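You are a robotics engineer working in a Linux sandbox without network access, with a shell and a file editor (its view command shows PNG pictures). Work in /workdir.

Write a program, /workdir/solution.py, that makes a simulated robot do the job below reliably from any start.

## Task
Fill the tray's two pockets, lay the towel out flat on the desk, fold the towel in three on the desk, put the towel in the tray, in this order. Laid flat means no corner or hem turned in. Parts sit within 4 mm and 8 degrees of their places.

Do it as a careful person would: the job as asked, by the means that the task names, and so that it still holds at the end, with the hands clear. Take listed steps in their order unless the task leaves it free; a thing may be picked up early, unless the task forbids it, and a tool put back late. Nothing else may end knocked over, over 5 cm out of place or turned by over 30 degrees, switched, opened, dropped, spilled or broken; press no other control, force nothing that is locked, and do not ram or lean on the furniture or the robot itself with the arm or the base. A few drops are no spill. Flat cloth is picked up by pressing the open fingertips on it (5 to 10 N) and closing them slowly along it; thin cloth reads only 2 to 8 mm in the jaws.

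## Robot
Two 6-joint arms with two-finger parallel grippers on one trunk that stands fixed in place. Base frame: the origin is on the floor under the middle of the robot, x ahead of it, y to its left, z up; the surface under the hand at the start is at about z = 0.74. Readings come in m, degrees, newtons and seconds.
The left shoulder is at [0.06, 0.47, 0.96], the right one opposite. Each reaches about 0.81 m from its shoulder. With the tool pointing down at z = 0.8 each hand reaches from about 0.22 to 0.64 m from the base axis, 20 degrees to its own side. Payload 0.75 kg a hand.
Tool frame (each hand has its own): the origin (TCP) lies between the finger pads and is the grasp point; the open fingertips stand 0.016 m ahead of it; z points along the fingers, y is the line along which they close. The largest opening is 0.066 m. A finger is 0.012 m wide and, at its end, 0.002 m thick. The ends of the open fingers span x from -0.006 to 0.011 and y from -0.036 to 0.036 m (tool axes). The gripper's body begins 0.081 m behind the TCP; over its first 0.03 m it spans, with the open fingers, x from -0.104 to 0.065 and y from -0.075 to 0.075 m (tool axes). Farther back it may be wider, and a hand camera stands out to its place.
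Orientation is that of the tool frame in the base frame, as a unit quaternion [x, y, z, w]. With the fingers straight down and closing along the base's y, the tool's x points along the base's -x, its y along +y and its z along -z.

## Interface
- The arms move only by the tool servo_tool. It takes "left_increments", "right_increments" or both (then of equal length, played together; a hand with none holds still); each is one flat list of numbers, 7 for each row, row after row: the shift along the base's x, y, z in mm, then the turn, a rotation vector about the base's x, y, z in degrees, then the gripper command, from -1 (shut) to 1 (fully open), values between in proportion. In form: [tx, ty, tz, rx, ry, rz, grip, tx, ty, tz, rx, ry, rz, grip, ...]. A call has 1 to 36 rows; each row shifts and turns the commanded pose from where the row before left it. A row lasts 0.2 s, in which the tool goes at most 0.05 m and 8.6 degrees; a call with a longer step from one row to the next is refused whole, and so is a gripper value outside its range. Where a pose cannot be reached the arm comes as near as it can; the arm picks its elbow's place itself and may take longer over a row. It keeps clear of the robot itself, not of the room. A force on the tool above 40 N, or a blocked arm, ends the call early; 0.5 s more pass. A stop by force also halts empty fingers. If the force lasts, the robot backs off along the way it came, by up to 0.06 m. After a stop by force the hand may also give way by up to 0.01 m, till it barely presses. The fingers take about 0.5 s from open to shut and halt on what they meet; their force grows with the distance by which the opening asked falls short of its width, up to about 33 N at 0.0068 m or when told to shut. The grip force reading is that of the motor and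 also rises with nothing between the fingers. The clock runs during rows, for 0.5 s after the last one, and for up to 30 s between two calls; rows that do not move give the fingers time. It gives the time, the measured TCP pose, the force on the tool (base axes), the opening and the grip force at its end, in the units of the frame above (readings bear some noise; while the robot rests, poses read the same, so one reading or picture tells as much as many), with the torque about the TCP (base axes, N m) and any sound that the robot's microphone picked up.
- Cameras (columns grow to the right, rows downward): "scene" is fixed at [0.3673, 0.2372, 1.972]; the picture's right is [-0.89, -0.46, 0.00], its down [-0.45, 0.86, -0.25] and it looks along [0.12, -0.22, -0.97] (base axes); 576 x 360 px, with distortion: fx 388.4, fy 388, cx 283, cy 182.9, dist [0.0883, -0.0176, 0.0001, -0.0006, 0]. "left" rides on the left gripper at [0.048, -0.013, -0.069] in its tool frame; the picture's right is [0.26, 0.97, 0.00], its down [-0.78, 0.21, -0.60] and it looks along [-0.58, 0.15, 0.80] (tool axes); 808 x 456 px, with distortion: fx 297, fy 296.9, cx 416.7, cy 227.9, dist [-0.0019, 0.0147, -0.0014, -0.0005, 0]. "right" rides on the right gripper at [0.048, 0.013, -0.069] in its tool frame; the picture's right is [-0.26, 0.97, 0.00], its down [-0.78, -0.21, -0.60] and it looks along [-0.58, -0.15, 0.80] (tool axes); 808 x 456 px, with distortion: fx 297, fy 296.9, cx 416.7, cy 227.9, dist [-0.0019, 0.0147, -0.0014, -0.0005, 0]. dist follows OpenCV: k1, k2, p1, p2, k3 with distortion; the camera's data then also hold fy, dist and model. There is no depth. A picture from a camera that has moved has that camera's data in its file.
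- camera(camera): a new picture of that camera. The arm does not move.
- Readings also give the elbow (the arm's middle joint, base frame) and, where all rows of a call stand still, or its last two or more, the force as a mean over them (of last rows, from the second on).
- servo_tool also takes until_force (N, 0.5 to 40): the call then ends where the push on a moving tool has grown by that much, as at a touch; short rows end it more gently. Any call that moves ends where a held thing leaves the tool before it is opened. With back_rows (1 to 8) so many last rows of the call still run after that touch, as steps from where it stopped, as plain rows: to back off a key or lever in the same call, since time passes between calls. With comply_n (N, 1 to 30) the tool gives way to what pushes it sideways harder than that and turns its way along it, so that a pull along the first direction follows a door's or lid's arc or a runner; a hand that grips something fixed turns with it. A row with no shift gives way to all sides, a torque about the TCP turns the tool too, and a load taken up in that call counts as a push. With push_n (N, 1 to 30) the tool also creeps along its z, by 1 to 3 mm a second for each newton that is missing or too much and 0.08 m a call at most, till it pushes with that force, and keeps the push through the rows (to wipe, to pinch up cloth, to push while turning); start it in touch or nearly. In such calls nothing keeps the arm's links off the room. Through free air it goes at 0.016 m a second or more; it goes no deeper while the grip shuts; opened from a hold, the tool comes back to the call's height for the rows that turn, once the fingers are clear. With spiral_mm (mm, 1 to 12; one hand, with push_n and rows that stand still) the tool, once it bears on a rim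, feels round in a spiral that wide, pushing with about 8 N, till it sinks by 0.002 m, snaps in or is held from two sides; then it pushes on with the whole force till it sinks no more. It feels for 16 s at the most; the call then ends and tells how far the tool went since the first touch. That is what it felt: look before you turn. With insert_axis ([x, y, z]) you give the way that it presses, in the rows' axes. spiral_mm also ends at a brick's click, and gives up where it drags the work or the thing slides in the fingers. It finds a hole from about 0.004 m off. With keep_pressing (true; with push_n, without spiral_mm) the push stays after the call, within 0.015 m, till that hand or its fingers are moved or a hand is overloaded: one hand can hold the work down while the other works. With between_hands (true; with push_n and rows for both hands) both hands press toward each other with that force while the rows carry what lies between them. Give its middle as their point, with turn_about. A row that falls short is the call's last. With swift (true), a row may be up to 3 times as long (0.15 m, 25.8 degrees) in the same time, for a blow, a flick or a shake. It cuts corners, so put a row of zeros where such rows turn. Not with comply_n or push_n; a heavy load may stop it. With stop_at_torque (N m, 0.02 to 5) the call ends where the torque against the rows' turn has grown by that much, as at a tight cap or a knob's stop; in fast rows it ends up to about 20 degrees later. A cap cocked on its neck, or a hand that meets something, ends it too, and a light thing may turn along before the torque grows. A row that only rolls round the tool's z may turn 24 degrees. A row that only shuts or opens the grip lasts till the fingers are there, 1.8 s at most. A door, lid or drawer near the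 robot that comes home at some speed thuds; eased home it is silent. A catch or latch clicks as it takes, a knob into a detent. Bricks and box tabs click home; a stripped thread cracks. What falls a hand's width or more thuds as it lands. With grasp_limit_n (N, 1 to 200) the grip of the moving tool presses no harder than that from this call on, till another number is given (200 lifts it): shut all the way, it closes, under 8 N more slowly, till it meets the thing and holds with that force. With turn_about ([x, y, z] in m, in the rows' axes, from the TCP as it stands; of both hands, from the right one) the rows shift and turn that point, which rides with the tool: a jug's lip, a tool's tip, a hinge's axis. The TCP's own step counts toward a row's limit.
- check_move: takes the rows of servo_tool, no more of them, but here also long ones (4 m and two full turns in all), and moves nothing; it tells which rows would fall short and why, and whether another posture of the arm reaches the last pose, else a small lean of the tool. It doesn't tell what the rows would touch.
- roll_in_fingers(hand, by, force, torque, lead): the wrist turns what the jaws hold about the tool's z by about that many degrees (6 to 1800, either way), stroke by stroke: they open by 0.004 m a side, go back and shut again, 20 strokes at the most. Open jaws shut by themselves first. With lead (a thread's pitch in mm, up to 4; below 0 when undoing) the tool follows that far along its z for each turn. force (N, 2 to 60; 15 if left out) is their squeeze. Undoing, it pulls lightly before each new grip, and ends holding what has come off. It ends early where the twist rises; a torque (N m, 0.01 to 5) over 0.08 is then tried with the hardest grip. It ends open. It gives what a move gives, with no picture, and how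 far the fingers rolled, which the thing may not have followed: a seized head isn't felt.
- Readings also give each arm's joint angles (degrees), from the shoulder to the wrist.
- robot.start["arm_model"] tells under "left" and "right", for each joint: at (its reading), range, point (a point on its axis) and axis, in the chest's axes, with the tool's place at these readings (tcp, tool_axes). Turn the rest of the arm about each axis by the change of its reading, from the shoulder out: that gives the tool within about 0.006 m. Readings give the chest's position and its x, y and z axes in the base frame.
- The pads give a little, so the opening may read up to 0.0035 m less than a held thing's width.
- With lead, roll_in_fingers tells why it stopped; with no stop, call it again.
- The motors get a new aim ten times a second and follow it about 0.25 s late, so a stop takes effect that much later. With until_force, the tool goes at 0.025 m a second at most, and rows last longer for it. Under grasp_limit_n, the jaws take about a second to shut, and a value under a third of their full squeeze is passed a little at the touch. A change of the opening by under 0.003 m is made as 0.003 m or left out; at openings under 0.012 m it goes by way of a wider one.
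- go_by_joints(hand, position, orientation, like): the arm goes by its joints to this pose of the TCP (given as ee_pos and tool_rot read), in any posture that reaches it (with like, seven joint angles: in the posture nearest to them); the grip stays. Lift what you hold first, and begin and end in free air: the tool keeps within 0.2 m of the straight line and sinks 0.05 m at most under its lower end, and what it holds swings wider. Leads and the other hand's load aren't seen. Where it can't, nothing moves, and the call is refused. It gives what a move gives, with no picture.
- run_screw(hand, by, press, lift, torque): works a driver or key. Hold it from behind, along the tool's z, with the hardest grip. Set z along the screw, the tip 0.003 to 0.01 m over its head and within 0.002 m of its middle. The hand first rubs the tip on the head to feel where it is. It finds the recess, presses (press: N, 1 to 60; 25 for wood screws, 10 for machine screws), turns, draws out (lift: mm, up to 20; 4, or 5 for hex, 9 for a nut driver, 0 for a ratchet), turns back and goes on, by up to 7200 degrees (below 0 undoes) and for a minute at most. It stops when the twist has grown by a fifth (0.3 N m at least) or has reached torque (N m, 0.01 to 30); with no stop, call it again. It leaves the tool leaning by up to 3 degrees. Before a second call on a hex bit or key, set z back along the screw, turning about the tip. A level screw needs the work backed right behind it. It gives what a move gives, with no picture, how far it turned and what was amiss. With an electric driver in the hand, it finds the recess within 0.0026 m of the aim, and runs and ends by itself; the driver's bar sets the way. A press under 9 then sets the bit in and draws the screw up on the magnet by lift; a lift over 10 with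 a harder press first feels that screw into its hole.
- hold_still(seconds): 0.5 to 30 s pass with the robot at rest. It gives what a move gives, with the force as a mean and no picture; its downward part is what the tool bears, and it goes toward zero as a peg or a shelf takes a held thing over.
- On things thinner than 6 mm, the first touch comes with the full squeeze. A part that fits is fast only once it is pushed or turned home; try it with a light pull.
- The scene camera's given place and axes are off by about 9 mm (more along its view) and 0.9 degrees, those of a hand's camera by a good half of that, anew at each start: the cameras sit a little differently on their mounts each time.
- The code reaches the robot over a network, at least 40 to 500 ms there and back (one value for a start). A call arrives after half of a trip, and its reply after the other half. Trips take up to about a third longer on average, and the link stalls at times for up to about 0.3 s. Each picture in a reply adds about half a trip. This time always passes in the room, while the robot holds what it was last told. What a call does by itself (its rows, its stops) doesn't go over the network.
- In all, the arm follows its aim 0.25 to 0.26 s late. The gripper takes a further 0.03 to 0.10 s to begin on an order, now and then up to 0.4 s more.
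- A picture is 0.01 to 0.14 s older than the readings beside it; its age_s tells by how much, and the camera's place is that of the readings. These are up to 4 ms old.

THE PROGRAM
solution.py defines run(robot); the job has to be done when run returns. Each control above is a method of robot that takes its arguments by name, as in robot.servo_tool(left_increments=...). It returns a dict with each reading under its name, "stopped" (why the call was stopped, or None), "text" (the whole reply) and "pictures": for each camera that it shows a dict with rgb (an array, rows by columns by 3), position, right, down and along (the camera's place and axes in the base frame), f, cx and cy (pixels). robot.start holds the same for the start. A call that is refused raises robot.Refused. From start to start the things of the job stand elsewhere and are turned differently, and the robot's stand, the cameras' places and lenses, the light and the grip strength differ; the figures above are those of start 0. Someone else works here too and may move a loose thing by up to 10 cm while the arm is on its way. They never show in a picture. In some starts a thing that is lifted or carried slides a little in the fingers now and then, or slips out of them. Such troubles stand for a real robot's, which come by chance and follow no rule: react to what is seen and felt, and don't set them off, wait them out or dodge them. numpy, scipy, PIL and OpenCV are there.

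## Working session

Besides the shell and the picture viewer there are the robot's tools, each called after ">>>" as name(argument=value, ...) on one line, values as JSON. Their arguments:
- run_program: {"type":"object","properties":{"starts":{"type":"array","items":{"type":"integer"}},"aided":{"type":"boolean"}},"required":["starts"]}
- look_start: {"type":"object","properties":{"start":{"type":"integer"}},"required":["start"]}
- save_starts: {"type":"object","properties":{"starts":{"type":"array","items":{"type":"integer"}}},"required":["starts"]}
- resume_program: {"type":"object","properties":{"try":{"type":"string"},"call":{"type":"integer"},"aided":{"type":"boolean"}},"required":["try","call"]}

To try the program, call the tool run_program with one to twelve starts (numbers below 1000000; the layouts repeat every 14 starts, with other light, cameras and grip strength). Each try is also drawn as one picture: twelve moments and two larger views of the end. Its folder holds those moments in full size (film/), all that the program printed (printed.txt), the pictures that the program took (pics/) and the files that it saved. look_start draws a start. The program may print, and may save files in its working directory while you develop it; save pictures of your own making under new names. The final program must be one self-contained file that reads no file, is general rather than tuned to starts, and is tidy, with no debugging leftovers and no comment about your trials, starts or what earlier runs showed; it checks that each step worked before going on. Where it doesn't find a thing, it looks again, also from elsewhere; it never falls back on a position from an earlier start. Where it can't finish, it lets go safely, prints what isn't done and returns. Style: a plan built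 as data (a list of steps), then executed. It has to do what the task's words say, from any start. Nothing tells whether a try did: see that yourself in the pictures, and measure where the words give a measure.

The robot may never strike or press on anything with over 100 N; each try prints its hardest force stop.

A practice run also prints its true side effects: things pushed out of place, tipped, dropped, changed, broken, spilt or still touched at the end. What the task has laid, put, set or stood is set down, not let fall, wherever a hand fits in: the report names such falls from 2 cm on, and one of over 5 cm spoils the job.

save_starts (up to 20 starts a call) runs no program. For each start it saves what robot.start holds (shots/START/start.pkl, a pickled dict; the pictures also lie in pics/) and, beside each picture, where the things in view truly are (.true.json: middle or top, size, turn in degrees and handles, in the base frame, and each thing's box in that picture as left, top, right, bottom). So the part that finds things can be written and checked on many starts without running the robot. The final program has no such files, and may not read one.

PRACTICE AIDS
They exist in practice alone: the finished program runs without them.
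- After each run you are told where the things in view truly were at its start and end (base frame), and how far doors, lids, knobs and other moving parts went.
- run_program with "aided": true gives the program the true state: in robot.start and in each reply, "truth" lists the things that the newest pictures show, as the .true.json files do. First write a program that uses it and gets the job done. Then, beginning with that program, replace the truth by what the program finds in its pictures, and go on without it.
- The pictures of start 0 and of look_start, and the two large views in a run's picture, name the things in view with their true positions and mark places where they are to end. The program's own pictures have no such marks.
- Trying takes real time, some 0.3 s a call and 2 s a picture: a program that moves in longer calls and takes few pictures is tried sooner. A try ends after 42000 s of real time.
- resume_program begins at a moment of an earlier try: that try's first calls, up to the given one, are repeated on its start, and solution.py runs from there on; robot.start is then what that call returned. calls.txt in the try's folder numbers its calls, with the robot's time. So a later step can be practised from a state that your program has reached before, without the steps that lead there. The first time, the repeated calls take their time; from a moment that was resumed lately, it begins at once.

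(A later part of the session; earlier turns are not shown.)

```bash
cd /workdir && cat dev/src/d_rig.py dev/src/z_plan.py; ls runs | tail -20; ls runs/026_start140 runs/026_start144; cat dev/dbg.py dev/x7.py dev/x6.py dev/resumed.py dev/rp.py
```

```text
# ---------------------------------------------------------------- moving

OPEN = 0.066
ROW_SHIFT, ROW_TURN, CALL_ROWS = 0.0495, 8.5, 36
JOINT_PLAY = vec(0.2, 0.45, 0.32, 0.06, 0.02, 0.17)
HAND_CORNERS = np.array([(x, y, -0.081) for x in (-0.104, 0.065) for y in (-0.04, 0.04)]
                        + [(0, -0.075, -0.081), (0, 0.075, -0.081), (0.068, 0, -0.06)])
FINGERTIP = vec(0.005, 0, 0.0155)
FACING = {hand: -90 * SIDE[hand] for hand in HANDS}
PARKED = {hand: vec(0.26, 0.48 * SIDE[hand], 1.08, 0, -12, 0) for hand in HANDS}
TRAVEL_Z = 0.9
STRAIGHT_ELBOW = 12.0


class Halt(Trouble):
    """The robot ended a move early."""


def leaning(point, yaw, lean=0.0, roll=0.0):
    """The pose whose fingers lean toward the side that the hand's camera looks to, and roll along the jaws."""
    return vec(*point, yaw, *(lean * toward(yaw) + roll * toward(yaw + 90)))


def outward(hand, point, lean=0.0):
    """The pose of a hand that points away from its shoulder."""
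    return leaning(point, bearing_of(hand, point), lean)


def moved(pose, x=0.0, y=0.0, z=0.0):
    return pose + vec(x, y, z, 0, 0, 0)


def is_clear(hand, pose, jaw):
    """Whether the hand keeps off the desk and off the robot's own platform and shoulder."""
    axes = axes_of(pose)
    body = pose[:3] + HAND_CORNERS @ axes.T
    fingers = [np.linspace((tip, side * (jaw / 2 + 0.003), 0.016), (root, side * (jaw / 2 + 0.04), -0.075), 12)
               for tip, root in ((-0.006, -0.02), (0.011, 0.03)) for side in (-1, 1)]
    points = np.r_[body, pose[:3] + np.concatenate(fingers) @ axes.T]
    on_platform = (points[:, 0] < PLATFORM_END + 0.018) & (points[:, 2] < PLATFORM_Z + 0.008)
    on_shoulder = (norm(points[:, :2] - SHOULDER[hand][:2]) < 0.105) & (points[:, 2] < 0.94)
    return body[:, 2].min() > DESK_Z + 0.008 and not np.any(on_platform | on_shoulder)


def limited(v, length):
    return v * min(1.0, length / max(norm(v), 1e-9))


@dataclass
class Leg:
    """A straight piece of a hand's way, which takes at least so many rows; None keeps what was."""
    pose: np.ndarray = None
    jaw: float = None
    rows: int = 1


class Arm:
    """Turns true poses into rows. Friction keeps each joint a fixed play behind its aim, so the rows lead by that."""

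    def __init__(self, hand, model, reading):
        self.hand, self.model, self.jaw = hand, model, OPEN
        self.read(reading)
        self.resume()

    def read(self, reading):
        self.joints = inverse(self.hand, vec(*reading[self.hand + '_ee_pos']),
                              quaternion_axes(reading[self.hand + '_tool_rot']))
        self.width, self.force = reading[self.hand + '_gripper_width'], vec(*reading[self.hand + '_ft_force'])
        self.is_locked = reading[self.hand + '_joint angles'][3] < STRAIGHT_ELBOW

    @property
    def tool(self):
        return self.model.tool(self.hand, self.joints)

    @property
    def measured(self):
        return pose_of(self.hand, *self.tool)

    def reaches(self, pose, jaw=OPEN):
        q = self.model.joints(self.hand, pose)
        return (self.model.wrist_span(self.hand, pose) < WORKING_SPAN and q[1] < 69 and 15 < q[4] < 120
                and np.all(np.abs(q) < 170) and is_clear(self.hand, pose, jaw))

    def reaching(self, pose):
        """A pose with as much more lean away from the shoulder as the arm needs to get there with ease."""
        bearing = bearing_of(self.hand, pose)
        for lean in range(88):
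            leant = vec(*pose[:3], bearing + wrap(pose[3] - bearing), *(pose[4:] + lean * toward(bearing)))
            if self.model.wrist_span(self.hand, leant) < EASY_SPAN:
                break
        return leant

    def anchor(self):
        """Counts further rows from where the joints are, so that the next move makes up what the last one missed."""
        self.aim = self.joints
        self.command = forward(self.hand, self.joints + JOINT_PLAY * self.slack)

    def resume(self):
        """Goes on from where the hand has come to rest."""
        self.pose, self.slack = self.measured, np.zeros(6)
        self.jaw = min(self.width, OPEN) if self.jaw else 0.0
        self.anchor()

    def row(self, pose, jaw):
        joints = self.model.joints(self.hand, pose)
        self.slack = np.clip(self.slack + (joints - self.aim) / 0.06, -1, 1)
        self.aim, self.pose, self.jaw = joints, pose, jaw
        point, axes = forward(self.hand, joints + JOINT_PLAY * self.slack)
        shift = limited(point - self.command[0], ROW_SHIFT)
        rotation = limited(rotvec(axes @ self.command[1].T), ROW_TURN)
        self.command = (self.command[0] + shift, turn(*rotation) @ self.command[1])
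        return [float(value) for value in (*(1000 * shift), *rotation, np.clip(2 * jaw / OPEN - 1, -1, 1))]


class Rig:
    """The robot in true coordinates, with what has been seen of the loose things."""

    def __init__(self, robot):
        self.robot, self.model = robot, Model(robot.start)
        self.arms = {hand: Arm(hand, self.model, robot.start) for hand in HANDS}
        self.parts, self.searches = {}, Counter()
        self.towel, self.skews, self.let_go_at, self.hang = None, dict.fromkeys(HANDS, 0), None, TOWEL_LENGTH
        self.time = robot.start['time']

    def look(self, name):
        picture = self.robot.camera(camera=name)['pictures'][name]
        if name in HANDS:
            return self.model.view(name, picture, self.arms[name].joints, self.arms[name].width)
        return self.model.view(name, picture)

    def go(self, ways, step=0.045, touching=False):
        """Moves hands along their ways, leg by leg together; touching tells that they end pressed on something."""
        ways = {hand: [leg if isinstance(leg, Leg) else Leg(leg) for leg in (way if isinstance(way, list) else [way])]
                for hand, way in ways.items()}
        paths = {hand: [vec(*self.arms[hand].pose, self.arms[hand].jaw)] for hand in ways}
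        for legs in zip(*ways.values()):
            goals = [vec(*(path[-1][:6] if leg.pose is None else leg.pose), path[-1][6] if leg.jaw is None else leg.jaw)
                     for leg, path in zip(legs, paths.values())]
            count = max(max(leg.rows, norm((goal - path[-1])[:3]) / step, norm((goal - path[-1])[3:6]) / 7.5)
                        for leg, goal, path in zip(legs, goals, paths.values()))
            for goal, path in zip(goals, paths.values()):
                path.extend(np.linspace(path[-1], goal, int(np.ceil(count - 1e-6)) + 1)[1:])
        for first in range(1, len(next(iter(paths.values()))), CALL_ROWS):
            self.play({hand: path[first:first + CALL_ROWS] for hand, path in paths.items()}, touching)

    def play(self, paths, touching):
        rows = {hand + '_increments': sum((self.arms[hand].row(point[:6], point[6]) for point in path), [])
                for hand, path in paths.items()}
        try:
            reading = self.robot.servo_tool(**rows)
        except self.robot.Refused as refusal:
            reading = dict(self.robot.hold_still(seconds=0.5), stopped=str(refusal))
        self.time = reading['time']
        for hand, arm in self.arms.items():
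            arm.read(reading)
            if hand in paths and (reading['stopped'] or norm(arm.tool[0] - arm.pose[:3]) > 0.035):
                arm.resume()
            elif hand in paths and not touching:
                arm.anchor()
        locked = [hand for hand in paths if self.arms[hand].is_locked]
        for hand in locked:
            self.unlock(hand)
        if reading['stopped'] or locked:
            raise Halt(reading['stopped'] or 'an arm was overstretched')

    def unlock(self, hand):
        """Bends an elbow that has swung through its straight place, from where no row brings it back."""
        arm = self.arms[hand]
        x, y, z = arm.tool[0] - vec(*(0.08 * toward(bearing_of(hand, arm.pose))), 0)
        joints = self.model.joints(hand, arm.reaching(outward(hand, (x, y, max(z, TRAVEL_Z)))))
        point, axes = forward(hand, joints)
        try:
            arm.read(self.robot.go_by_joints(hand=hand, position=point.tolist(), like=np.insert(joints, 2, 0).tolist(),
                                             orientation=Rotation.from_matrix(axes).as_quat().tolist()))
        except self.robot.Refused as refusal:
            raise Halt(str(refusal)) from None
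        arm.resume()

    def bear(self, ways, step=0.045):
        """A move onto something, which may as well end early at the robot's force limit."""
        try:
            self.go(ways, step, touching=True)
        except Halt as halt:
            if 'force' not in str(halt):
                raise

    def settle(self, hand, pose, within=0.0008):
        """Repeats a small move until the hand has got there."""
        for _ in range(4):
            miss = self.arms[hand].measured - pose
            if norm(miss[:3]) < within and norm(miss[3:]) < 900 * within:
                break
            self.go({hand: Leg(pose, rows=2)})

    def travel(self, goals, jaw=None):
        """Takes empty hands to poses by a way that is well above everything on the desk."""
        ways = {}
        for hand, goal in goals.items():
            start, reaching = self.arms[hand].pose, self.arms[hand].reaching
            height = TRAVEL_Z * (norm(goal[:2] - start[:2]) > 0.03 or abs(goal[3] - start[3]) > 30)
            if norm(goal - start) > 1e-6 or jaw not in (None, self.arms[hand].jaw):
                above = [reaching(moved(pose, z=height - pose[2])) if pose[2] < height else pose for pose in (start, goal)]
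                ways[hand] = [above[0], Leg(above[1], jaw), goal]
        if ways:
            self.go(ways)

    def park(self, hands=HANDS):
        self.travel({hand: PARKED[hand] for hand in hands}, OPEN)


# ---------------------------------------------------------------- the survey

def covered(rig, view, *placings):
    """The pixels of a view in which loose things may hide edges of desk and tray."""
    mask = cv2.dilate((towel_evidence(view) > 0.5).astype(np.uint8), np.ones((9, 9), np.uint8))
    for part, placing in (*rig.parts.items(), *placings):
        corners = view.camera.project(placing.corners(part)).clip(-2000, 3000).astype(np.int32)
        cv2.fillConvexPoly(mask, cv2.convexHull(corners), 1)
        cv2.polylines(mask, [cv2.convexHull(corners)], True, 1, 13)
    return mask


def locate_tray(rig):
    """Finds the tray afresh, if need be with the right hand's camera; returns the scene camera's view."""
    rig.park()
    scene = rig.look('scene')
    tray = rough_tray(scene)
    for y in (-0.3, -0.4, -0.15):
        if tray is None:
            rig.travel({'right': leaning((0.42, y, 1.13), -90, -8)}, OPEN)
            tray = rough_tray(rig.look('right'))
    if tray is None:
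        raise Trouble('the tray is not to be seen')
    rig.model.assume('tray', tray)
    return scene


def calibrate(rig, views):
    """Fits one hand's views in turn; if too few agree, the first has misled, and another one begins."""
    model = rig.model
    for view in views[:3]:
        model.fit_fingers(view)
    state, cov = model.state.copy(), model.cov.copy()
    for first in range(len(views)):
        if sum(model.fit_room(view, covered(rig, view)) for view in views[first:] + views[:first]) >= 4:
            return
        model.state, model.cov = state.copy(), cov.copy()
    raise Trouble('the edges of desk and tray do not fit the hands\' pictures')


def survey(rig):
    """Finds desk and tray, and calibrates both arms and all cameras on their edges."""
    model = rig.model
    scene = locate_tray(rig)
    model.assume('desk', rough_desk(scene, model.over_tray(ROOM.xy, 0.02)))
    model.fit_room(scene, covered(rig, scene))
    x, y, _ = model.tray
    stations = [(leaning((0.30, 0.30, 1.05), -10, -15), leaning((0.36, -0.12, 1.0), 85, 12)),
                (PARKED['left'], leaning((x - 0.15, y, 1.02), 0, -10)),
                (leaning((0.38, 0.42, 0.95), -100), leaning((x - 0.02, y + 0.05, 0.95), -90)),
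                (leaning((0.45, 0.12, 0.97), -100, 10), leaning((x - 0.15, y + 0.03, 0.9), 0)),
                (leaning((0.33, 0.18, 0.95), 20), leaning((x - 0.13, y - 0.02, 0.88), 90))]
    views = {hand: [] for hand in HANDS}
    for poses in stations:
        rig.go(dict(zip(HANDS, poses)))
        for hand in HANDS:
            views[hand].append(rig.look(hand))
    calibrate(rig, views['right'][1:] + views['right'][:1])
    calibrate(rig, views['left'])


# ---------------------------------------------------------------- the plan

@dataclass
class Step:
    """A piece of the job. Its action raises Trouble unless it worked; the plan then goes back by so many steps."""
    aim: str
    action: callable
    arguments: tuple = ()
    back: int = 0
    tries: int = 6


PATIENCE = 2400.0  # seconds after which a step that fails is not tried again
PLAN = [
    Step('find desk and tray', survey, tries=3),
    Step('bring the jar to the right hand', bring, (JAR,)),
    Step('set the jar into its pocket', insert, (JAR,), back=1),
    Step('bring the soap to the right hand', bring, (SOAP,)),
    Step('set the soap into its pocket', insert, (SOAP,), back=1),
    Step('take a corner of the towel', take_corner, tries=30),
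    Step('take the opposite corner', take_tail, back=1, tries=8),
    Step('take a neighbouring corner', take_neighbour, back=2, tries=12),
    Step('spread the towel', spread, back=3),
    Step('lay the towel flat', flatten, back=4, tries=12),
    Step('fold the near third over', fold_near_third, back=1),
    Step('fold the far third over', fold_far_third, back=6),
    Step('see that the towel is folded in three', check_folds, back=7),
    Step('lay the towel into the tray', stow, back=1),
]


def free_hands(rig):
    """Sets down whatever the hands hold, opens them and lifts them clear."""
    shut = [hand for hand, arm in rig.arms.items() if arm.jaw == 0]
    hand = max(shut, key=lambda hand: rig.arms[hand].width, default=None)
    try:
        if hand and rig.arms[hand].width > 0.02:
            pose = rig.arms[hand].pose
            level = RIM_Z if rig.model.over_tray(pose, 0.02) else DESK_Z
            rig.go({hand: moved(pose, z=min(level + 0.04 - pose[2], 0))}, step=0.008, touching=True)
        elif hand and rig.arms[hand].width > 0.001:
            rig.go({OTHER[hand]: Leg(jaw=OPEN)})
            (lay_aside if rig.arms[hand].pose[2] > 1.0 else put_down)(rig, hand)
    except Halt:
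        pass
    for hand, arm in rig.arms.items():
        try:
            rig.go({hand: [Leg(jaw=OPEN), moved(arm.pose, z=max(TRAVEL_Z - arm.pose[2], 0))]}, step=0.02)
        except Halt:
            pass


def run(robot):
    rig = Rig(robot)
    number, failures = 0, [0] * len(PLAN)
    while number < len(PLAN):
        step = PLAN[number]
        try:
            step.action(rig, *step.arguments)
            number += 1
        except Trouble as trouble:
            print(f'Could not {step.aim}: {trouble}.')
            free_hands(rig)
            failures[number] += 1
            if failures[number] == step.tries or rig.time > PATIENCE:
                print('Not done:', '; '.join(step.aim for step in PLAN[number - step.back:]))
                return
            number -= step.back
    rig.park()
    print('Done.')
023_start420005
023_start560007
023_start700002
023_start70008
023_start840012
023_start980004
024_start560007
025_start560007
026_start140
026_start141
026_start142
026_start143
026_start144
026_start145
026_start146
026_start147
026_start148
026_start149
026_start150
026_start151
runs/026_start140:
calls.txt
film.png
log.pkl
log.txt
printed.txt
solution.py

runs/026_start144:
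calls.txt
film.png
log.pkl
log.txt
printed.txt
solution.py


# ======================= development wrapper (not part of the final program)
import pickle, traceback, time as _time, copy as _copy, os as _os
np.set_printoptions(precision=3, suppress=True, linewidth=200)
_log = open('log.txt', 'w')
class D: limit = 900; calls = []; views = []; truth = []; t = 0.0; depth = 0; rig = None; reading = None; stack = []
def print(*a): _log.write('%6.1f #%d ' % (D.t, len(D.calls)) + ' ' * D.depth + ' '.join(str(x) for x in a) + '\n'); _log.flush()
class Recorder:
    def __init__(s, robot): s.robot = robot; s.start = robot.start; s.Refused = robot.Refused
    def call(s, name, kw):
        if D.t > D.limit: raise RuntimeError('time limit')
        try: r = getattr(s.robot, name)(**kw)
        except s.Refused as e: print('REFUSED', e); D.calls.append((name, kw, 'refused')); raise
        keep = {k: v for k, v in r.items() if k not in ('pictures', 'text')}
        keep['pictures'] = {n: {k: v for k, v in p.items() if k != 'rgb'} for n, p in r.get('pictures', {}).items()}
        D.calls.append((name, kw, keep)); D.t = r.get('time', D.t) or D.t
        if name == 'camera': D.truth = r.get('truth') or []
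        else: D.reading = r
        if r.get('stopped'): print('STOPPED', r['stopped'])
        elif 'short' in r.get('text', ''): t = r['text']; i = t.find('short'); print('SHORT', t[max(i - 60, 0):i + 120].replace('\n', ' | '))
        return r
    def servo_tool(s, **kw): return s.call('servo_tool', kw)
    def camera(s, **kw): return s.call('camera', kw)
    def hold_still(s, **kw): return s.call('hold_still', kw)
    def go_by_joints(s, **kw): print('UNLOCK'); return s.call('go_by_joints', kw)
def true(name): return next((t for t in D.truth if name in t['name']), None)
def brief(x):
    if isinstance(x, Part): return x.name
    if isinstance(x, View): return x.name
    if isinstance(x, (Rig, Outline)): return ''
    if isinstance(x, Placing): return 'P(%s tilt %.1f yaw %.1f sup %.2f)' % ((1000 * x.point).round(1), x.tilt, heading(x.axes[:, 0]), x.support)
    if isinstance(x, (tuple, list)): return '(' + ', '.join(brief(y) for y in x[:6]) + ')'
    if isinstance(x, dict): return '{' + ', '.join(brief(k) + ':' + brief(y) for k, y in x.items()) + '}'
    if isinstance(x, np.ndarray): return str(x) if x.size < 13 else 'arr'
    if isinstance(x, float): return '%.3f' % x
    return str(x).replace('\n', '')[:160]
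def trace(name, after=None, enter=False):
    if name not in globals(): return
    f = globals()[name]
    def g(*a, **k):
        if enter: print('>', name, *map(brief, a))
        D.depth += 1; D.stack.append(name); t0 = _time.process_time()
        try: r = f(*a, **k)
        finally: D.depth -= 1; D.stack.pop()
        if not enter or r is not None or after: print('<', name, *([] if enter else map(brief, a)), '=', brief(r), after(r, *a) if after else '', '' if enter else '[%.1fs]' % (_time.process_time() - t0))
        return r
    globals()[name] = g
    for st in PLAN:
        if st.action is f: st.action = g
def part_truth(r, rig, part, *a):
    t = true(part.name); T = true('gift tray')
    if t is None: return 'not in view'
    s = 'TRUE %s tilt %s yaw %s' % ((1000 * np.array(t['centre'])).round(), t['tilt'], t['yaw'])
    if T and t['centre'][1] < -0.2: s += ' pocket off %s' % (1000 * ((np.array(t['centre'][:2]) - T['centre'][:2]) @ turn(0, 0, T['yaw'] + 90)[:2, :2] - part.pocket)).round(1)
    return s
def tray_truth(r, rig, *a):
    T = true('gift tray'); return 'tray %s desk %s TRUE %s' % (rig.model.tray, rig.model.desk, T and (T['centre'], T['yaw']))
def towel_truth(*a):
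    t = true('towel')
    return t and 'TOWEL open %s top %s %s' % (t['lies_open'], t['top_z'], np.array(t['own_corners']).round(3).tolist())
_look = Rig.look
def look(rig, name):
    v = _look(rig, name); m = rig.model
    D.views.append(dict(call=len(D.calls), name=name, width=v.width, state=m.state.copy(), cov=m.cov.astype(np.float32), gain=dict(m.gain), mount=m.mount, stack=list(D.stack),
                        arms={h: (a.pose.copy(), a.joints.copy(), a.jaw, a.width) for h, a in rig.arms.items()}, parts={p.name: (q.point, q.axes) for p, q in rig.parts.items()}))
    return v
Rig.look = look
_settle = Rig.settle
def settle(rig, hand, pose, *a):
    n = len(D.calls); _settle(rig, hand, pose, *a); e = rig.arms[hand].measured - pose
    print('settle', len(D.calls) - n, (1000 * e[:3]).round(1), e[3:].round(1))
Rig.settle = settle
for n in ('bring', 'insert', 'find', 'pick', 'set_down', 'stand_up', 'free_hands'): trace(n, enter=True)
trace('survey', tray_truth, True); trace('sight', part_truth); trace('refit_tray', tray_truth)
trace('regard_grip', lambda r, rig, part, grip: 'room %s ' % brief(in_room(rig.arms['right'].tool, r[0])) + 'est off %s ' % (1000 * (rig.model.to_tray(in_room(rig.arms['right'].tool, r[0]).point) - part.pocket)).round(1) + part_truth(r, rig, part))
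def outline_text(o):
    if not o.found: return 'none'
    L, W, st = o.measures(); b = o.box()
    return 'area %.2f c %s L %s W %s stray %.0f guess %.0f flat %s corners %s' % (o.area / TOWEL_LENGTH / TOWEL_WIDTH, o.centre, (1000 * L).round(), (1000 * W).round(), 1000 * st, 1000 * o.guesswork, o.is_flat,
        ' '.join('(%.0f,%.0f a%.0f b%.0f)' % (*(1000 * c.point), c.angle, 1000 * c.bluntness) for e in b.values() for c in e.values()))
_oinit = Outline.__init__
def oinit(o, model, views, *a):
    _oinit(o, model, views, *a)
    if 'find' in D.stack: return
    print('outline', [v.name for v in views], outline_text(o)); print('   ', towel_truth())
    best = np.zeros(MAP.xy.shape[:2]); im = np.zeros(MAP.xy.shape[:2] + (3,), np.float32)
    for v in views:
        rgb, seen = from_above(v, MAP, o.z); w = seen / norm(MAP.points(o.z) - v.camera.place) ** 3 * (v.camera.place[2] - o.z)
        im[w > best] = rgb[w > best]; best = np.maximum(best, w)
    im = np.clip(im, 0, 255).astype(np.uint8)[..., ::-1].copy()
    for p in o.rim[::3]: i = np.round(MAP.index(p)).astype(int); im[i[0], i[1]] = (255, 255, 255)
    t = true('towel')
    for k, c in enumerate(t['own_corners'] if t else []):
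        i = MAP.index(c); cv2.circle(im, (int(round(i[1])), int(round(i[0]))), 2, (0, 0, 255) if c[2] < 0.755 else (255, 0, 255), -1)
    D.pic = ('o%03d_%s.png' % (len(D.calls), (D.stack or ['x'])[0]), im); cv2.imwrite(*D.pic)
Outline.__init__ = oinit
def after_shut(r, rig, pinches):
    name, im = D.pic
    for hand, p in pinches.items():
        a = axes_of(p.pose)
        for s in (-1, 1):
            e = [MAP.index(p.pose[:3] + a @ vec(x, s * p.opening / 2, 0.0155)) for x in (0, 0.01)]
            cv2.line(im, *[(int(round(i[1])), int(round(i[0]))) for i in e], (0, 255, 255), 1)
    cv2.imwrite(name, im)
    return ' '.join('%s w %.1f' % (h, 1000 * rig.arms[h].width) for h in pinches)
_shut = shut_on_cloth
def shut_on_cloth(rig, pinches):
    for h, p in pinches.items(): print('pressed', h, rig.arms[h].pose, 'deeper %.1f' % (1000 * (p.pose - rig.arms[h].pose)[2]), 'miss', (1000 * (rig.arms[h].measured - rig.arms[h].pose)[:3]).round(1), 'F', D.reading[h + '_ft_force'])
    r = _shut(rig, pinches); print('shut', r, after_shut(r, rig, pinches), 'span %.3f' % span_of(rig)); return r
def with_look(name, cams):
    f = globals()[name]
    def g(rig, *a, **k):
        r = f(rig, *a, **k)
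        for c in cams: rig.look(c)
        print('after', name, brief(r), towel_truth(), {h: (x.measured[:3].round(3).tolist(), x.width) for h, x in rig.arms.items()})
        return r
    globals()[name] = g
for n in ('take_corner', 'take_tail', 'take_neighbour', 'spread', 'flatten', 'fold_near_third', 'fold_far_third', 'check_folds', 'stow', 'fetch', 'take_body', 'lay_aside', 'lay_away', 'lay_toward'): trace(n, enter=True)
_run = run
def run(robot):
    try: _run(Recorder(robot))
    except Exception: print(traceback.format_exc())
    st = {k: v for k, v in robot.start.items() if k != 'pictures'}
    pickle.dump(dict(calls=D.calls, views=D.views, start=st), open('log.pkl', 'wb'))

trace('rake', enter=True); trace('hand_over', enter=True)
del PLAN[5:]
D.limit = 800
_play = Rig.play
def play(rig, paths, touching):
    if not hasattr(D, 'slips'):
        rng = np.random.default_rng(int(1e7 * abs(rig.robot.start['left_ee_pos'][0] + rig.robot.start['right_ee_pos'][1])))
        D.slips = [rng.integers(3, 55), rng.integers(50, 110)]; print('SLIPS', D.slips)
    for hand, path in paths.items():
        arm = rig.arms[hand]
        if D.slips and arm.jaw == 0 and arm.width > 0.02 and not touching and 'free_hands' not in D.stack and 'pick' not in D.stack:
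            last = arm.pose
            for k, point in enumerate(path):
                D.slips[0] -= norm(point[:3] - last[:3]) > 0.004; last = point
                if D.slips[0] <= 0:
                    D.slips.pop(0); path = [p.copy() for p in path[:k + 3]]
                    for p in path[k:]: p[6] = min(arm.width + 0.008, OPEN)
                    print('FORCED SLIP', hand, D.stack, path[k][:3])
                    _play(rig, {hand: path}, False)
                    arm.jaw = arm.width; arm.resume()
                    raise Halt('the held thing left the tool (forced)')
    _play(rig, paths, touching)
Rig.play = play

trace('rake', enter=True)
_bear = Rig.bear
def bear(rig, ways, *a):
    _bear(rig, ways, *a)
    if 'rake' in D.stack: print('bear', {h: (rig.arms[h].pose[:3], (1000 * (rig.arms[h].measured - rig.arms[h].pose)[:3]).round(1), rig.arms[h].force) for h in ways})
Rig.bear = bear
del PLAN[3:]
_run2 = run
def run(robot): _run2(Resumed(robot))

class Resumed:
    def __init__(s, robot):
        s.robot = robot; s.Refused = robot.Refused
        s.start = dict(robot.hold_still(seconds=0.5)); s.start['pictures'] = {h: robot.camera(camera=h)['pictures'][h] for h in HANDS}
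    def __getattr__(s, n): return getattr(s.robot, n)
# replay helpers: recorded calls + pictures of a run
import pickle,glob,json,cv2,numpy as np,sys,os,copy
sys.path.insert(0,'/workdir/dev')
import mk; mk.build()
from S import *
import S
np.set_printoptions(precision=3,suppress=True,linewidth=200)
class Rec:
    def __init__(s,run):
        s.dir='/workdir/runs/'+run; L=pickle.load(open(s.dir+'/log.pkl','rb')); s.calls=L['calls']; s.views=L['views']
        files=sorted(glob.glob(s.dir+'/pics/*.png'),key=lambda f:int(os.path.basename(f).split('_')[0]))
        s.start=dict(L['start']); s.start['pictures']={}
        off=len(files)-sum(c[0]=="camera" for c in s.calls)
        for f in files[:off]:
            n=f[:-4].split('_')[-1]; p=json.load(open(f[:-4]+'.json')); p['rgb']=cv2.imread(f)[...,::-1]; s.start['pictures'][n]=p
        s.files=dict(zip([k for k,c in enumerate(s.calls) if c[0]=='camera'],files[off:])); s.k=0
    class Refused(Exception): pass
    def reply(s,k):
        r=dict(s.calls[k][2])
        if k in s.files:
            n=s.calls[k][1]['camera']; assert n in s.files[k]
            r['pictures']={n:dict(r['pictures'][n],rgb=cv2.imread(s.files[k])[...,::-1])}
        return r
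    def next(s,name):
        assert s.calls[s.k][0]==name,(s.k,name); s.k+=1; return s.reply(s.k-1)
    def servo_tool(s,**k): return s.next('servo_tool')
    def camera(s,**k): return s.next('camera')
    def hold_still(s,**k): return s.next('hold_still')
    def model_at(s,v):
        m=Model(s.start); m.state=v['state'].copy(); m.cov=v['cov'].astype(float); m.cov=(m.cov+m.cov.T)/2+1e-11*np.eye(len(m.cov)); m.gain=dict(v['gain']); return m
    def view(s,call,m=None):
        "view whose camera call has number `call` (1-based, as in log.txt)"
        v=next(v for v in s.views if v['call']==call); m=m or s.model_at(v)
        return m,m.view(v["name"],s.reply(call-1)["pictures"][v["name"]],*((v["arms"][v["name"]][1],v["width"]) if v["name"] in HANDS else ()))
    def truth(s,call,name): return next((t for t in s.calls[call-1][2].get('truth') or [] if name in t['name']),None)
```

```bash
cd /workdir && grep -n "sight\|SLIP\|Could" runs/026_start140/log.txt | cut -c1-190 | head -30; echo; grep -n "sight\|SLIP\|Could" runs/026_start144/log.txt | cut -c1-190 | head -30; sed -n 1,60p dev/src/a_geometry.py
```

```text
2:   0.0 #0  SLIPS [np.int64(29), np.int64(73)]
7:  27.3 #21   < sight  jar left = P([300.4 165.4 773.5] tilt 0.0 yaw 0.0 sup 0.86) TRUE [303. 163. 773.] tilt 0 yaw 178.0 [0.6s]
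10:  34.5 #24    < sight  jar left = P([298.9 166.3 773.5] tilt 0.0 yaw 0.0 sup 0.95) TRUE [303. 163. 773.] tilt 0 yaw 178.0 [0.7s]
16:  57.1 #35   < sight  jar right = P([300.3   8.6 773.5] tilt 0.0 yaw 0.0 sup 0.98) TRUE [302.   8. 774.] tilt 0 yaw 160.0 [0.7s]
17:  60.5 #37   < sight  jar right = P([300.6   8.8 773.5] tilt 0.0 yaw 0.0 sup 0.98) TRUE [302.   8. 774.] tilt 0 yaw 160.0 [0.9s]
21:  71.9 #43  FORCED SLIP right ['insert'] [ 0.381 -0.332  0.841]
22:  74.2 #44 Could not set the jar into its pocket: the held thing left the tool (forced).
26:  80.7 #50   < sight  jar left = None TRUE [ 434. -455.  766.] tilt 90 yaw -88.0 pocket off [ 100. -118.] [1.5s]
27:  80.7 #50   < sight  jar right = P([ 414.5 -451.   786.9] tilt 87.7 yaw 173.3 sup 0.76) TRUE [ 434. -455.  766.] tilt 90 yaw -88.0 pocket off [ 100. -118.] [5.6s]
30:  95.7 #53    < sight  jar right = P([ 438.4 -455.9  787.9] tilt 89.5 yaw -65.2 sup 0.71) TRUE [ 434. -455.  766.] tilt 90 yaw -88.0 pocket off [ 100. -118.] [7.1s]
31: 109.6 #55    < sight  jar right = P([ 409.2 -446.4  788.7] tilt 83.2 yaw 138.8 sup 0.70) TRUE [ 434. -455.  766.] tilt 90 yaw -88.0 pocket off [ 100. -118.] [9.9s]
32: 126.2 #57    < sight  jar right = P([ 438.7 -454.8  787.6] tilt 89.9 yaw -35.9 sup 0.70) TRUE [ 434. -455.  766.] tilt 90 yaw -88.0 pocket off [ 100. -118.] [6.4s]
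33: 139.4 #59    < sight  jar right = P([ 410.7 -446.3  787.6] tilt 85.5 yaw 131.8 sup 0.68) TRUE [ 434. -455.  766.] tilt 90 yaw -88.0 pocket off [ 100. -118.] [7.3s]
34: 152.9 #61    < sight  jar right = P([ 438.  -455.   787.7] tilt 89.8 yaw -68.8 sup 0.74) TRUE [ 434. -455.  766.] tilt 90 yaw -88.0 pocket off [ 100. -118.] [9.5s]
35: 152.9 #61 Could not bring the jar to the right hand: the jar does not stay in one place.
40: 171.6 #65    < sight  jar right = P([ 409.5 -445.4  787.7] tilt 86.9 yaw 132.9 sup 0.71) TRUE [ 434. -455.  766.] tilt 90 yaw -88.0 pocket off [ 100. -118.] [6.0s]
41: 184.1 #67    < sight  jar right = P([ 438.  -454.   786.9] tilt 88.1 yaw 144.3 sup 0.71) TRUE [ 434. -455.  766.] tilt 90 yaw -88.0 pocket off [ 100. -118.] [7.8s]
42: 198.4 #69    < sight  jar right = P([ 410.9 -445.9  787.5] tilt 90.0 yaw 73.5 sup 0.72) TRUE [ 434. -455.  766.] tilt 90 yaw -88.0 pocket off [ 100. -118.] [11.2s]
43: 216.2 #71    < sight  jar right = P([ 437.2 -455.3  787. ] tilt 89.1 yaw -157.7 sup 0.72) TRUE [ 434. -455.  766.] tilt 90 yaw -88.0 pocket off [ 100. -118.] [9.7s]
44: 233.1 #73    < sight  jar right = P([ 409.4 -445.2  787.9] tilt 87.4 yaw -161.6 sup 0.70) TRUE [ 434. -455.  766.] tilt 90 yaw -88.0 pocket off [ 100. -118.] [10.4s]
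45: 233.1 #73 Could not bring the jar to the right hand: the jar does not stay in one place.
50: 252.1 #77    < sight  jar right = P([ 436.5 -454.5  788.7] tilt 89.9 yaw 173.0 sup 0.76) TRUE [ 434. -455.  766.] tilt 90 yaw -88.0 pocket off [ 100. -118.] [8.3s]
51: 267.2 #79    < sight  jar right = P([ 408.6 -444.9  787.4] tilt 89.7 yaw 142.4 sup 0.70) TRUE [ 434. -455.  766.] tilt 90 yaw -88.0 pocket off [ 100. -118.] [7.8s]
52: 281.1 #81    < sight  jar right = P([ 437.6 -453.5  787.6] tilt 82.1 yaw -178.5 sup 0.73) TRUE [ 434. -455.  766.] tilt 90 yaw -88.0 pocket off [ 100. -118.] [7.2s]
53: 295.4 #83    < sight  jar right = P([ 408.6 -446.7  787.7] tilt 89.8 yaw 4.9 sup 0.64) TRUE [ 434. -455.  766.] tilt 90 yaw -88.0 pocket off [ 100. -118.] [4.6s]
54: 306.0 #85    < sight  jar right = P([ 438.4 -454.1  787.3] tilt 88.1 yaw 164.2 sup 0.72) TRUE [ 434. -455.  766.] tilt 90 yaw -88.0 pocket off [ 100. -118.] [7.5s]
55: 306.0 #85 Could not bring the jar to the right hand: the jar does not stay in one place.
60: 322.3 #89    < sight  jar right = P([ 409.4 -447.7  787.4] tilt 89.1 yaw -143.9 sup 0.69) TRUE [ 434. -455.  766.] tilt 90 yaw -88.0 pocket off [ 100. -118.] [6.5s]
61: 334.9 #91    < sight  jar right = P([ 438.9 -455.1  787.9] tilt 88.3 yaw -154.4 sup 0.77) TRUE [ 434. -455.  766.] tilt 90 yaw -88.0 pocket off [ 100. -118.] [8.8s]
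62: 350.6 #93    < sight  jar right = P([ 410.3 -444.7  787.5] tilt 89.9 yaw 139.1 sup 0.71) TRUE [ 434. -455.  766.] tilt 90 yaw -88.0 pocket off [ 100. -118.] [8.5s]

2:   0.0 #0  SLIPS [np.int64(36), np.int64(88)]
7:  32.6 #21   < sight  jar left = P([333.6 277.5 773.5] tilt 0.0 yaw 0.0 sup 0.85) TRUE [334. 278. 773.] tilt 0 yaw 91.0 [0.7s]
10:  41.3 #24    < sight  jar left = P([332.8 279.8 773.5] tilt 0.0 yaw 0.0 sup 0.88) TRUE [334. 278. 773.] tilt 0 yaw 91.0 [0.5s]
16:  65.5 #34   < sight  jar right = P([305.8  -4.  773.5] tilt 0.0 yaw 0.0 sup 0.96) TRUE [302.  -3. 774.] tilt 0 yaw 63.0 [0.8s]
23:  80.7 #42  FORCED SLIP right ['insert'] [ 0.322 -0.31   0.838]
24:  83.2 #43 Could not set the jar into its pocket: the held thing left the tool (forced).
28:  91.4 #49   < sight  jar left = None TRUE [ 344. -317.  779.] tilt 0 yaw 34.0 pocket off [ 60. -30.] [0.6s]
29:  91.4 #49   < sight  jar right = P([ 342.  -319.5  779.4] tilt 7.9 yaw -0.6 sup 0.82) TRUE [ 344. -317.  779.] tilt 0 yaw 34.0 pocket off [ 60. -30.] [4.3s]
32: 104.7 #52   < sight  jar right = None TRUE [ 344. -317.  779.] tilt 0 yaw 34.0 pocket off [ 60. -30.] [3.6s]
33: 110.3 #54   < sight  jar right = P([ 286.1 -285.4  784.7] tilt 6.0 yaw 90.1 sup 0.56) TRUE [ 344. -317.  779.] tilt 0 yaw 34.0 pocket off [ 60. -30.] [1.6s]
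34: 115.2 #56   < sight  jar right = P([ 346.1 -319.7  782.4] tilt 4.3 yaw -0.2 sup 0.57) TRUE [ 344. -317.  779.] tilt 0 yaw 34.0 pocket off [ 60. -30.] [4.3s]
35: 123.0 #58   < sight  jar right = None TRUE [ 344. -317.  779.] tilt 0 yaw 34.0 pocket off [ 60. -30.] [4.6s]
36: 129.6 #60   < sight  jar right = P([ 286.1 -286.   785.8] tilt 5.2 yaw 90.0 sup 0.52) TRUE [ 344. -317.  779.] tilt 0 yaw 34.0 pocket off [ 60. -30.] [1.9s]
37: 135.1 #62   < sight  jar right = P([ 345.8 -319.8  783.4] tilt 4.4 yaw 0.8 sup 0.57) TRUE [ 344. -317.  779.] tilt 0 yaw 34.0 pocket off [ 60. -30.] [4.4s]
38: 142.9 #64   < sight  jar right = None TRUE [ 344. -317.  779.] tilt 0 yaw 34.0 pocket off [ 60. -30.] [2.2s]
39: 147.1 #66   < sight  jar right = P([ 286.6 -285.5  785.1] tilt 6.2 yaw 90.1 sup 0.56) TRUE [ 344. -317.  779.] tilt 0 yaw 34.0 pocket off [ 60. -30.] [1.6s]
40: 147.1 #66 Could not set the jar into its pocket: the jar does not stay in one place.
45: 156.0 #70   < sight  jar right = P([ 346.5 -319.8  782.5] tilt 5.2 yaw 3.2 sup 0.56) TRUE [ 344. -317.  779.] tilt 0 yaw 34.0 pocket off [ 60. -30.] [5.1s]
46: 164.5 #72   < sight  jar right = None TRUE [ 344. -317.  779.] tilt 0 yaw 34.0 pocket off [ 60. -30.] [4.6s]
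47: 171.1 #74   < sight  jar right = P([ 286.7 -285.4  784.3] tilt 6.1 yaw 90.1 sup 0.51) TRUE [ 344. -317.  779.] tilt 0 yaw 34.0 pocket off [ 60. -30.] [1.8s]
48: 176.5 #76   < sight  jar right = P([ 345.4 -319.5  783.7] tilt 4.6 yaw 1.0 sup 0.57) TRUE [ 344. -317.  779.] tilt 0 yaw 34.0 pocket off [ 60. -30.] [4.7s]
49: 184.6 #78   < sight  jar right = P([ 284.1 -287.3  780.4] tilt 3.5 yaw 89.9 sup 0.32) TRUE [ 344. -317.  779.] tilt 0 yaw 34.0 pocket off [ 60. -30.] [3.7s]
50: 191.5 #80   < sight  jar right = None TRUE [ 344. -317.  779.] tilt 0 yaw 34.0 pocket off [ 60. -30.] [3.2s]
51: 196.7 #82   < sight  jar right = P([ 346.6 -318.4  782.2] tilt 4.5 yaw -1.4 sup 0.62) TRUE [ 344. -317.  779.] tilt 0 yaw 34.0 pocket off [ 60. -30.] [3.5s]
52: 196.7 #82 Could not set the jar into its pocket: the jar does not stay in one place.
57: 208.1 #86   < sight  jar right = P([ 284.2 -287.3  781. ] tilt 3.3 yaw 89.9 sup 0.34) TRUE [ 344. -317.  779.] tilt 0 yaw 34.0 pocket off [ 60. -30.] [3.7s]
58: 214.9 #88   < sight  jar right = None TRUE [ 344. -317.  779.] tilt 0 yaw 34.0 pocket off [ 60. -30.] [3.7s]
59: 220.6 #90   < sight  jar right = P([ 345.  -319.9  780.5] tilt 3.9 yaw -2.1 sup 0.61) TRUE [ 344. -317.  779.] tilt 0 yaw 34.0 pocket off [ 60. -30.] [3.8s]
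60: 229.9 #92   < sight  jar right = P([ 283.7 -287.7  781.2] tilt 2.4 yaw 89.9 sup 0.32) TRUE [ 344. -317.  779.] tilt 0 yaw 34.0 pocket off [ 60. -30.] [3.7s]
61: 236.7 #94   < sight  jar right = None TRUE [ 344. -317.  779.] tilt 0 yaw 34.0 pocket off [ 60. -30.] [3.2s]
"""Packs the gift tray: soap and jar into their pockets, then the towel, laid flat and folded in three.

Lengths are in metres and angles in degrees. A hand's pose is the six numbers
(x, y, z, yaw, lean_x, lean_y): the tool hangs straight down, is turned by yaw about the
vertical, and then leans so that its fingers point toward (lean_x, lean_y).
"""
from collections import Counter
from dataclasses import dataclass

import cv2
import numpy as np
from scipy import ndimage, optimize
from scipy.spatial.transform import Rotation

HANDS = ('left', 'right')
SIDE = {'left': 1.0, 'right': -1.0}
OTHER = {'left': 'right', 'right': 'left'}
DESK_Z, DESK_HALF = 0.74, (0.2975, 0.495)
PLATFORM_END, PLATFORM_Z = 0.17, 0.83


class Trouble(Exception):
    """A step did not come out as it should."""


# ---------------------------------------------------------------- geometry

def vec(*values):
    return np.array(values, float)


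def norm(v):
    return np.linalg.norm(v, axis=-1)


def unit(v):
    v = np.asarray(v, float)
    return v / np.maximum(norm(v), 1e-9)[..., None]


def heading(v):
    return np.degrees(np.arctan2(v[1], v[0]))


def toward(angle):
    return vec(np.cos(np.radians(angle)), np.sin(np.radians(angle)))


def across(v):
    return vec(-v[1], v[0])


def wrap(angle, period=360.0):
    return (angle + period / 2) % period - period / 2


def turn(x, y, z):
    """The matrix of a rotation vector."""
    return cv2.Rodrigues(np.radians(vec(x, y, z)))[0]
```

```bash
cd /workdir && cat dev/src/c_towel_sight.py; sed -n 60,192p dev/src/a_geometry.py
```

```text
# ---------------------------------------------------------------- seeing the towel

TOWEL_LENGTH, TOWEL_WIDTH, CLOTH = 0.415, 0.277, 0.006
MAP = Grid((0.13, -0.56), (0.9, 0.56), 0.002)
NEAR, FAR = -1, 1


@dataclass
class Corner:
    """A tip of the outline, the two sides that run from it, and how far it falls short of their crossing."""
    point: np.ndarray
    inward: np.ndarray
    sides: np.ndarray
    bluntness: float

    @property
    def angle(self):
        return abs(wrap(heading(self.sides[0]) - heading(self.sides[1])))

    @property
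    def is_clean(self):
        return abs(self.angle - 90) < 11 and self.bluntness < 0.0105

    def side_toward(self, point):
        return self.sides[np.argmax(self.sides @ (point - self.point))]


class Outline:
    """The towel seen from above, from several views of which the nearest counts most."""

    def __init__(self, model, views, z=DESK_Z + CLOTH / 2):
        self.views, self.z = views, z
        points, votes = MAP.points(z), 0.0
        for view in views:
            vote = np.round(sample(towel_evidence(view) * (1 - view.hidden), view.camera.project(points)))
            weight = (view.camera.place[2] - z) / norm(points - view.camera.place) ** 3
            votes = votes + weight * np.where(vote < 0, -3, vote)
        votes[~model.on_desk(MAP.xy, -0.005)] = -1
        seen = ndimage.binary_opening(votes > 0, np.ones((2, 2)))
        unseen, nearest = ndimage.distance_transform_edt(~seen & (votes >= 0), return_indices=True)
        patches = ndimage.label(seen[tuple(nearest)])[0]
        self.mask = ndimage.binary_fill_holes(patches == 1 + np.argmax(np.bincount(patches[seen], minlength=2)[1:]))
        self.area = self.mask.sum() * MAP.cell ** 2
        self.rim = np.zeros((0, 2))
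        if np.sum(seen & self.mask) > 250:
            cells = max(cv2.findContours(self.mask.astype(np.uint8), cv2.RETR_EXTERNAL, cv2.CHAIN_APPROX_NONE)[0], key=len)
            loop = MAP.low + MAP.cell * ndimage.gaussian_filter1d(cells[:, 0, ::-1].astype(float), 1, axis=0, mode='wrap')
            length = np.r_[0, np.cumsum(norm(np.diff(loop, axis=0)))]
            self.rim = np.transpose([np.interp(np.arange(0, length[-1], MAP.cell), length, values) for values in loop.T])
            self.centre = MAP.xy[self.mask].mean(0)
            self.guesswork = MAP.cell * MAP.value(unseen, self.rim).max()

    @property
    def found(self):
        return len(self.rim) > 0

    def corner(self, merit):
        """The corner at that point of the rim which has the highest merit."""
        rim = np.roll(self.rim, -np.argmax(merit), axis=0)
        runs = np.array([rim.take(sense * np.arange(12, 44), axis=0, mode='wrap') for sense in (1, -1)])
        sides = unit(runs[:, 16:].mean(1) - runs[:, :16].mean(1))
        normals = sides[:, ::-1] * vec(-1, 1)
        crossing = np.linalg.lstsq(normals, np.sum(normals * runs.mean(1), 1), rcond=None)[0]
        return Corner(rim[0], unit(runs[:, :12].mean((0, 1)) - rim[0]), sides, norm(rim - crossing).min())

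    def tips(self, merit, apart):
        """The corners at all points of the rim that have the highest merit within some distance, the best first."""
        peaks = np.flatnonzero(merit == ndimage.maximum_filter1d(merit, 2 * round(apart / MAP.cell) + 1, mode='wrap'))
        return [self.corner(np.arange(len(merit)) == peak) for peak in peaks[np.argsort(-merit[peaks])]]

    def box(self):
        """The four corners by end (NEAR or FAR) and hand."""
        ahead = toward(wrap(cv2.minAreaRect(self.rim.astype(np.float32))[2], 90))
        return {end: {hand: self.corner(self.rim @ (end * ahead + SIDE[hand] * across(ahead))) for hand in HANDS}
                for end in (NEAR, FAR)}

    def measures(self):
        """The lengths of both sides and of both ends, and how far the rim strays from the box's four lines."""
        box = self.box()
        loop = np.array([box[end][hand].point for end, hand in ((NEAR, 'left'), (FAR, 'left'), (FAR, 'right'), (NEAR, 'right'))])
        edges = np.roll(loop, -1, axis=0) - loop
        offsets = np.sum((self.rim[:, None] - loop) * unit(edges)[:, ::-1] * vec(-1, 1), -1)
        return norm(edges)[::2], norm(edges)[1::2], np.abs(offsets).min(1).max()

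    def short_end(self):
        """The middle of the narrow end that lies more to the right and ahead, and the way inward from there."""
        middle, size, angle = cv2.minAreaRect(self.rim.astype(np.float32))
        along = toward(angle + 90 * (size[1] > size[0]))
        inward = along * np.sign(along @ toward(135))
        return middle - max(size) / 2 * inward, inward

    def is_oblong(self, lengths, widths, strays):
        """Whether it is a straight-sided oblong with measures in the given ranges."""
        length, width, stray = self.measures()
        return stray < strays and all(low < value < high for values, (low, high) in ((length, lengths), (width, widths))
                                      for value in values)

    @property
    def is_flat(self):
        return (self.is_oblong(TOWEL_LENGTH + vec(-0.015, 0.013), TOWEL_WIDTH + vec(-0.0155, 0.012), 0.0115)
                and all(corner.is_clean for end in self.box().values() for corner in end.values()))

    def upper_flap(self, y):
        """Of two flaps that point at the robot on both sides of y, the side of that whose hem runs on over the other."""
        columns = np.abs(MAP.ys - y) < 0.09
        front = ndimage.gaussian_filter1d(MAP.xs[self.mask[:, columns].argmax(0)], 1.5)
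        deepest = 8 + np.argmax(2 * front[8:-8] - front[:-16] - front[16:])
        notch, run = vec(front[deepest], MAP.ys[columns][deepest]), np.arange(0.008, 0.07, MAP.cell)[:, None]
        lightness = np.log(from_above(self.views[0], MAP, self.z)[0][..., 1] + 10)
        furrows = np.clip(ndimage.gaussian_laplace(lightness, 1.4), -0.015, 0.015)
        furrows *= ndimage.binary_erosion(self.mask, iterations=3)

        def plainest_hem(side):
            return max(MAP.value(furrows, notch + vec(x, 0) + run * toward(-SIDE[side] * angle)).mean()
                       for angle in range(36, 81, 3) for x in np.linspace(-0.008, 0.008, 9))
        return max(HANDS, key=plainest_hem)


def rotvec(matrix):
    return np.degrees(cv2.Rodrigues(matrix)[0].ravel())


def quaternion_axes(q):
    return Rotation.from_quat(q).as_matrix()


STRAIGHT_DOWN = np.diag([-1.0, 1.0, -1.0])


def axes_of(pose):
    return turn(pose[5], -pose[4], 0) @ turn(0, 0, pose[3]) @ STRAIGHT_DOWN


def pose_of(hand, point, axes):
    fingers = axes[:, 2]
    lean = unit(fingers[:2]) * np.degrees(np.arctan2(norm(fingers[:2]), -fingers[2]))
    yaw = heading((turn(-lean[1], lean[0], 0) @ axes @ STRAIGHT_DOWN)[:, 0])
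    bearing = bearing_of(hand, point)
    return vec(*point, bearing + wrap(yaw - bearing), *lean)


# ---------------------------------------------------------------- arms

SHOULDER = {hand: vec(0.06, 0.47 * SIDE[hand], 0.96) for hand in HANDS}
UPPER_ARM = vec(0.0596, 0.0, 0.3)
FOREARM = 0.3
WRIST_TO_TCP = 0.1997
LONGEST_SPAN, WORKING_SPAN, EASY_SPAN = 0.603, 0.587, 0.578  # from shoulder to wrist


def bearing_of(hand, point):
    return heading(np.asarray(point)[:2] - SHOULDER[hand][:2])


def forward(hand, q):
    """The TCP and the tool's axes at six joint angles."""
    sense = -SIDE[hand]
    axes = turn(0, 0, sense * q[0]) @ turn(0, q[1], 0)
    point = SHOULDER[hand] + axes @ UPPER_ARM
    axes = axes @ turn(0, q[2], 0)
    point = point + FOREARM * axes[:, 2]
    axes = axes @ turn(0, 0, sense * q[3]) @ turn(0, q[4], 0) @ turn(0, 0, sense * q[5])
    return point + WRIST_TO_TCP * axes[:, 2], axes


def inverse(hand, point, axes):
    """The joint angles for a tool pose; beyond reach, those of the nearly straight arm."""
    wrist = point - WRIST_TO_TCP * axes[:, 2] - SHOULDER[hand]
    upper, offset = norm(UPPER_ARM), np.arctan2(UPPER_ARM[0], UPPER_ARM[2])
    span = min(norm(wrist), LONGEST_SPAN)
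    bend = np.arccos(max((span ** 2 - upper ** 2 - FOREARM ** 2) / (2 * upper * FOREARM), -1))
    rise = (np.arctan2(norm(wrist[:2]), wrist[2])
            - np.arctan2(FOREARM * np.sin(bend), upper + FOREARM * np.cos(bend)))
    rest = (turn(0, 0, heading(wrist)) @ turn(0, np.degrees(rise + bend), 0)).T @ axes
    sense = -SIDE[hand]
    return np.degrees(vec(sense * np.arctan2(wrist[1], wrist[0]), rise - offset, bend + offset,
                          sense * np.arctan2(rest[1, 2], rest[0, 2]),
                          np.arccos(np.clip(rest[2, 2], -1, 1)),
                          sense * np.arctan2(rest[2, 1], -rest[2, 0])))


# ---------------------------------------------------------------- cameras

@dataclass
class Camera:
    """A pinhole camera with OpenCV's distortion; the columns of axes are right, down and along."""
    place: np.ndarray
    axes: np.ndarray
    focal: np.ndarray
    centre: np.ndarray
    dist: np.ndarray
    size: np.ndarray

    @staticmethod
    def of(picture):
        u, _, vt = np.linalg.svd(np.array([picture[k] for k in ('right', 'down', 'along')], float).T)
        return Camera(vec(*picture['position']), u @ vt, vec(picture['f'], picture.get('fy', picture['f'])),
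                      vec(picture['cx'], picture['cy']), vec(*picture.get('dist', [0] * 5)),
                      vec(*picture['rgb'].shape[1::-1]))

    def at(self, place, axes):
        return Camera(place, axes, self.focal, self.centre, self.dist, self.size)

    def project(self, points):
        """Pixels of points; what lies behind the camera lands far outside the picture."""
        local = (points - self.place) @ self.axes
        depth = np.maximum(local[..., 2], 1e-4)
        x, y = local[..., 0] / depth, local[..., 1] / depth
        k1, k2, p1, p2, k3 = self.dist
        r2 = np.minimum(x * x + y * y, 1.2 * np.sum((self.size / self.focal / 2) ** 2))
        gain = 1 + r2 * (k1 + r2 * (k2 + r2 * k3))
        slant = 2 * np.clip(p1 * y + p2 * x, -0.1, 0.1)
        return np.stack([x * (gain + slant) + p2 * r2, y * (gain + slant) + p1 * r2], -1) * self.focal + self.centre

    def shows(self, pixels, margin=2):
        return np.all((pixels >= margin) & (pixels <= self.size - 1 - margin), axis=-1)

    def ground(self, pixels, z):
        """Where the rays of pixels meet the level z."""
        matrix = np.array([[self.focal[0], 0, self.centre[0]], [0, self.focal[1], self.centre[1]], [0, 0, 1]])
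        flat = cv2.undistortPoints(np.asarray(pixels, float).reshape(-1, 1, 2), matrix, self.dist)[:, 0]
        rays = np.c_[flat, np.ones(len(flat))] @ self.axes.T
        return self.place + rays * ((z - self.place[2]) / np.minimum(rays[:, 2], -1e-3))[:, None]


def sample(image, pixels, outside=0.0):
    """An image's values at a two-dimensional array of pixels."""
    where = np.clip(pixels, -1e4, 1e4).astype(np.float32)
    return cv2.remap(image, where[..., 0], where[..., 1], cv2.INTER_LINEAR,
                     borderMode=cv2.BORDER_CONSTANT, borderValue=outside)


class Grid:
    """A map of the desk seen from above: rows run along x and columns along y."""

    def __init__(self, low, high, cell):
        self.low, self.cell = vec(*low), cell
        self.xs, self.ys = (np.arange(a, b, cell) for a, b in zip(low, high))
        self.xy = np.stack(np.meshgrid(self.xs, self.ys, indexing='ij'), -1)

    def points(self, z):
        return np.concatenate([self.xy, np.full(self.xy.shape[:2] + (1,), z)], -1)

    def index(self, xy):
        return (np.asarray(xy)[..., :2] - self.low) / self.cell

    def value(self, image, xy):
        where = np.moveaxis(np.atleast_2d(self.index(xy)), -1, 0)
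        return ndimage.map_coordinates(image.astype(np.float32), where, order=1)
```

```bash
cd /workdir && cat dev/mk.py && echo "D.limit = 215" > dev/x8.py && python3 dev/mk.py dbg.py resumed.py x6.py x8.py && sed -n 42,50p runs/026_start140/calls.txt | cut -c1-100; sed -n 42,50p runs/026_start144/calls.txt | cut -c1-100
```

```text
import glob,sys
def source():
    return ''.join(open(f).read() for f in sorted(glob.glob('/workdir/dev/src/[a-z]_*.py')))
def build():
    open('/workdir/dev/S.py','w').write(source())
if __name__=='__main__':
    build()
    if len(sys.argv)>1:
        extra=''.join(open('/workdir/dev/'+f).read() for f in sys.argv[1:] if f!='final')
        open('/workdir/solution.py','w').write(source()+extra)
        compile(source()+extra,'solution.py','exec')
42 70.5 s camera
43 71.9 s servo_tool
44 74.2 s servo_tool
45 75.2 s servo_tool
46 76.8 s servo_tool
47 80.7 s servo_tool
48 80.8 s camera
49 81.0 s camera
50 81.1 s camera
42 81.0 s camera
43 83.2 s servo_tool
44 84.4 s servo_tool
45 87.3 s servo_tool
46 91.4 s servo_tool
47 91.7 s camera
48 92.3 s camera
49 92.8 s camera
50 102.9 s servo_tool
```

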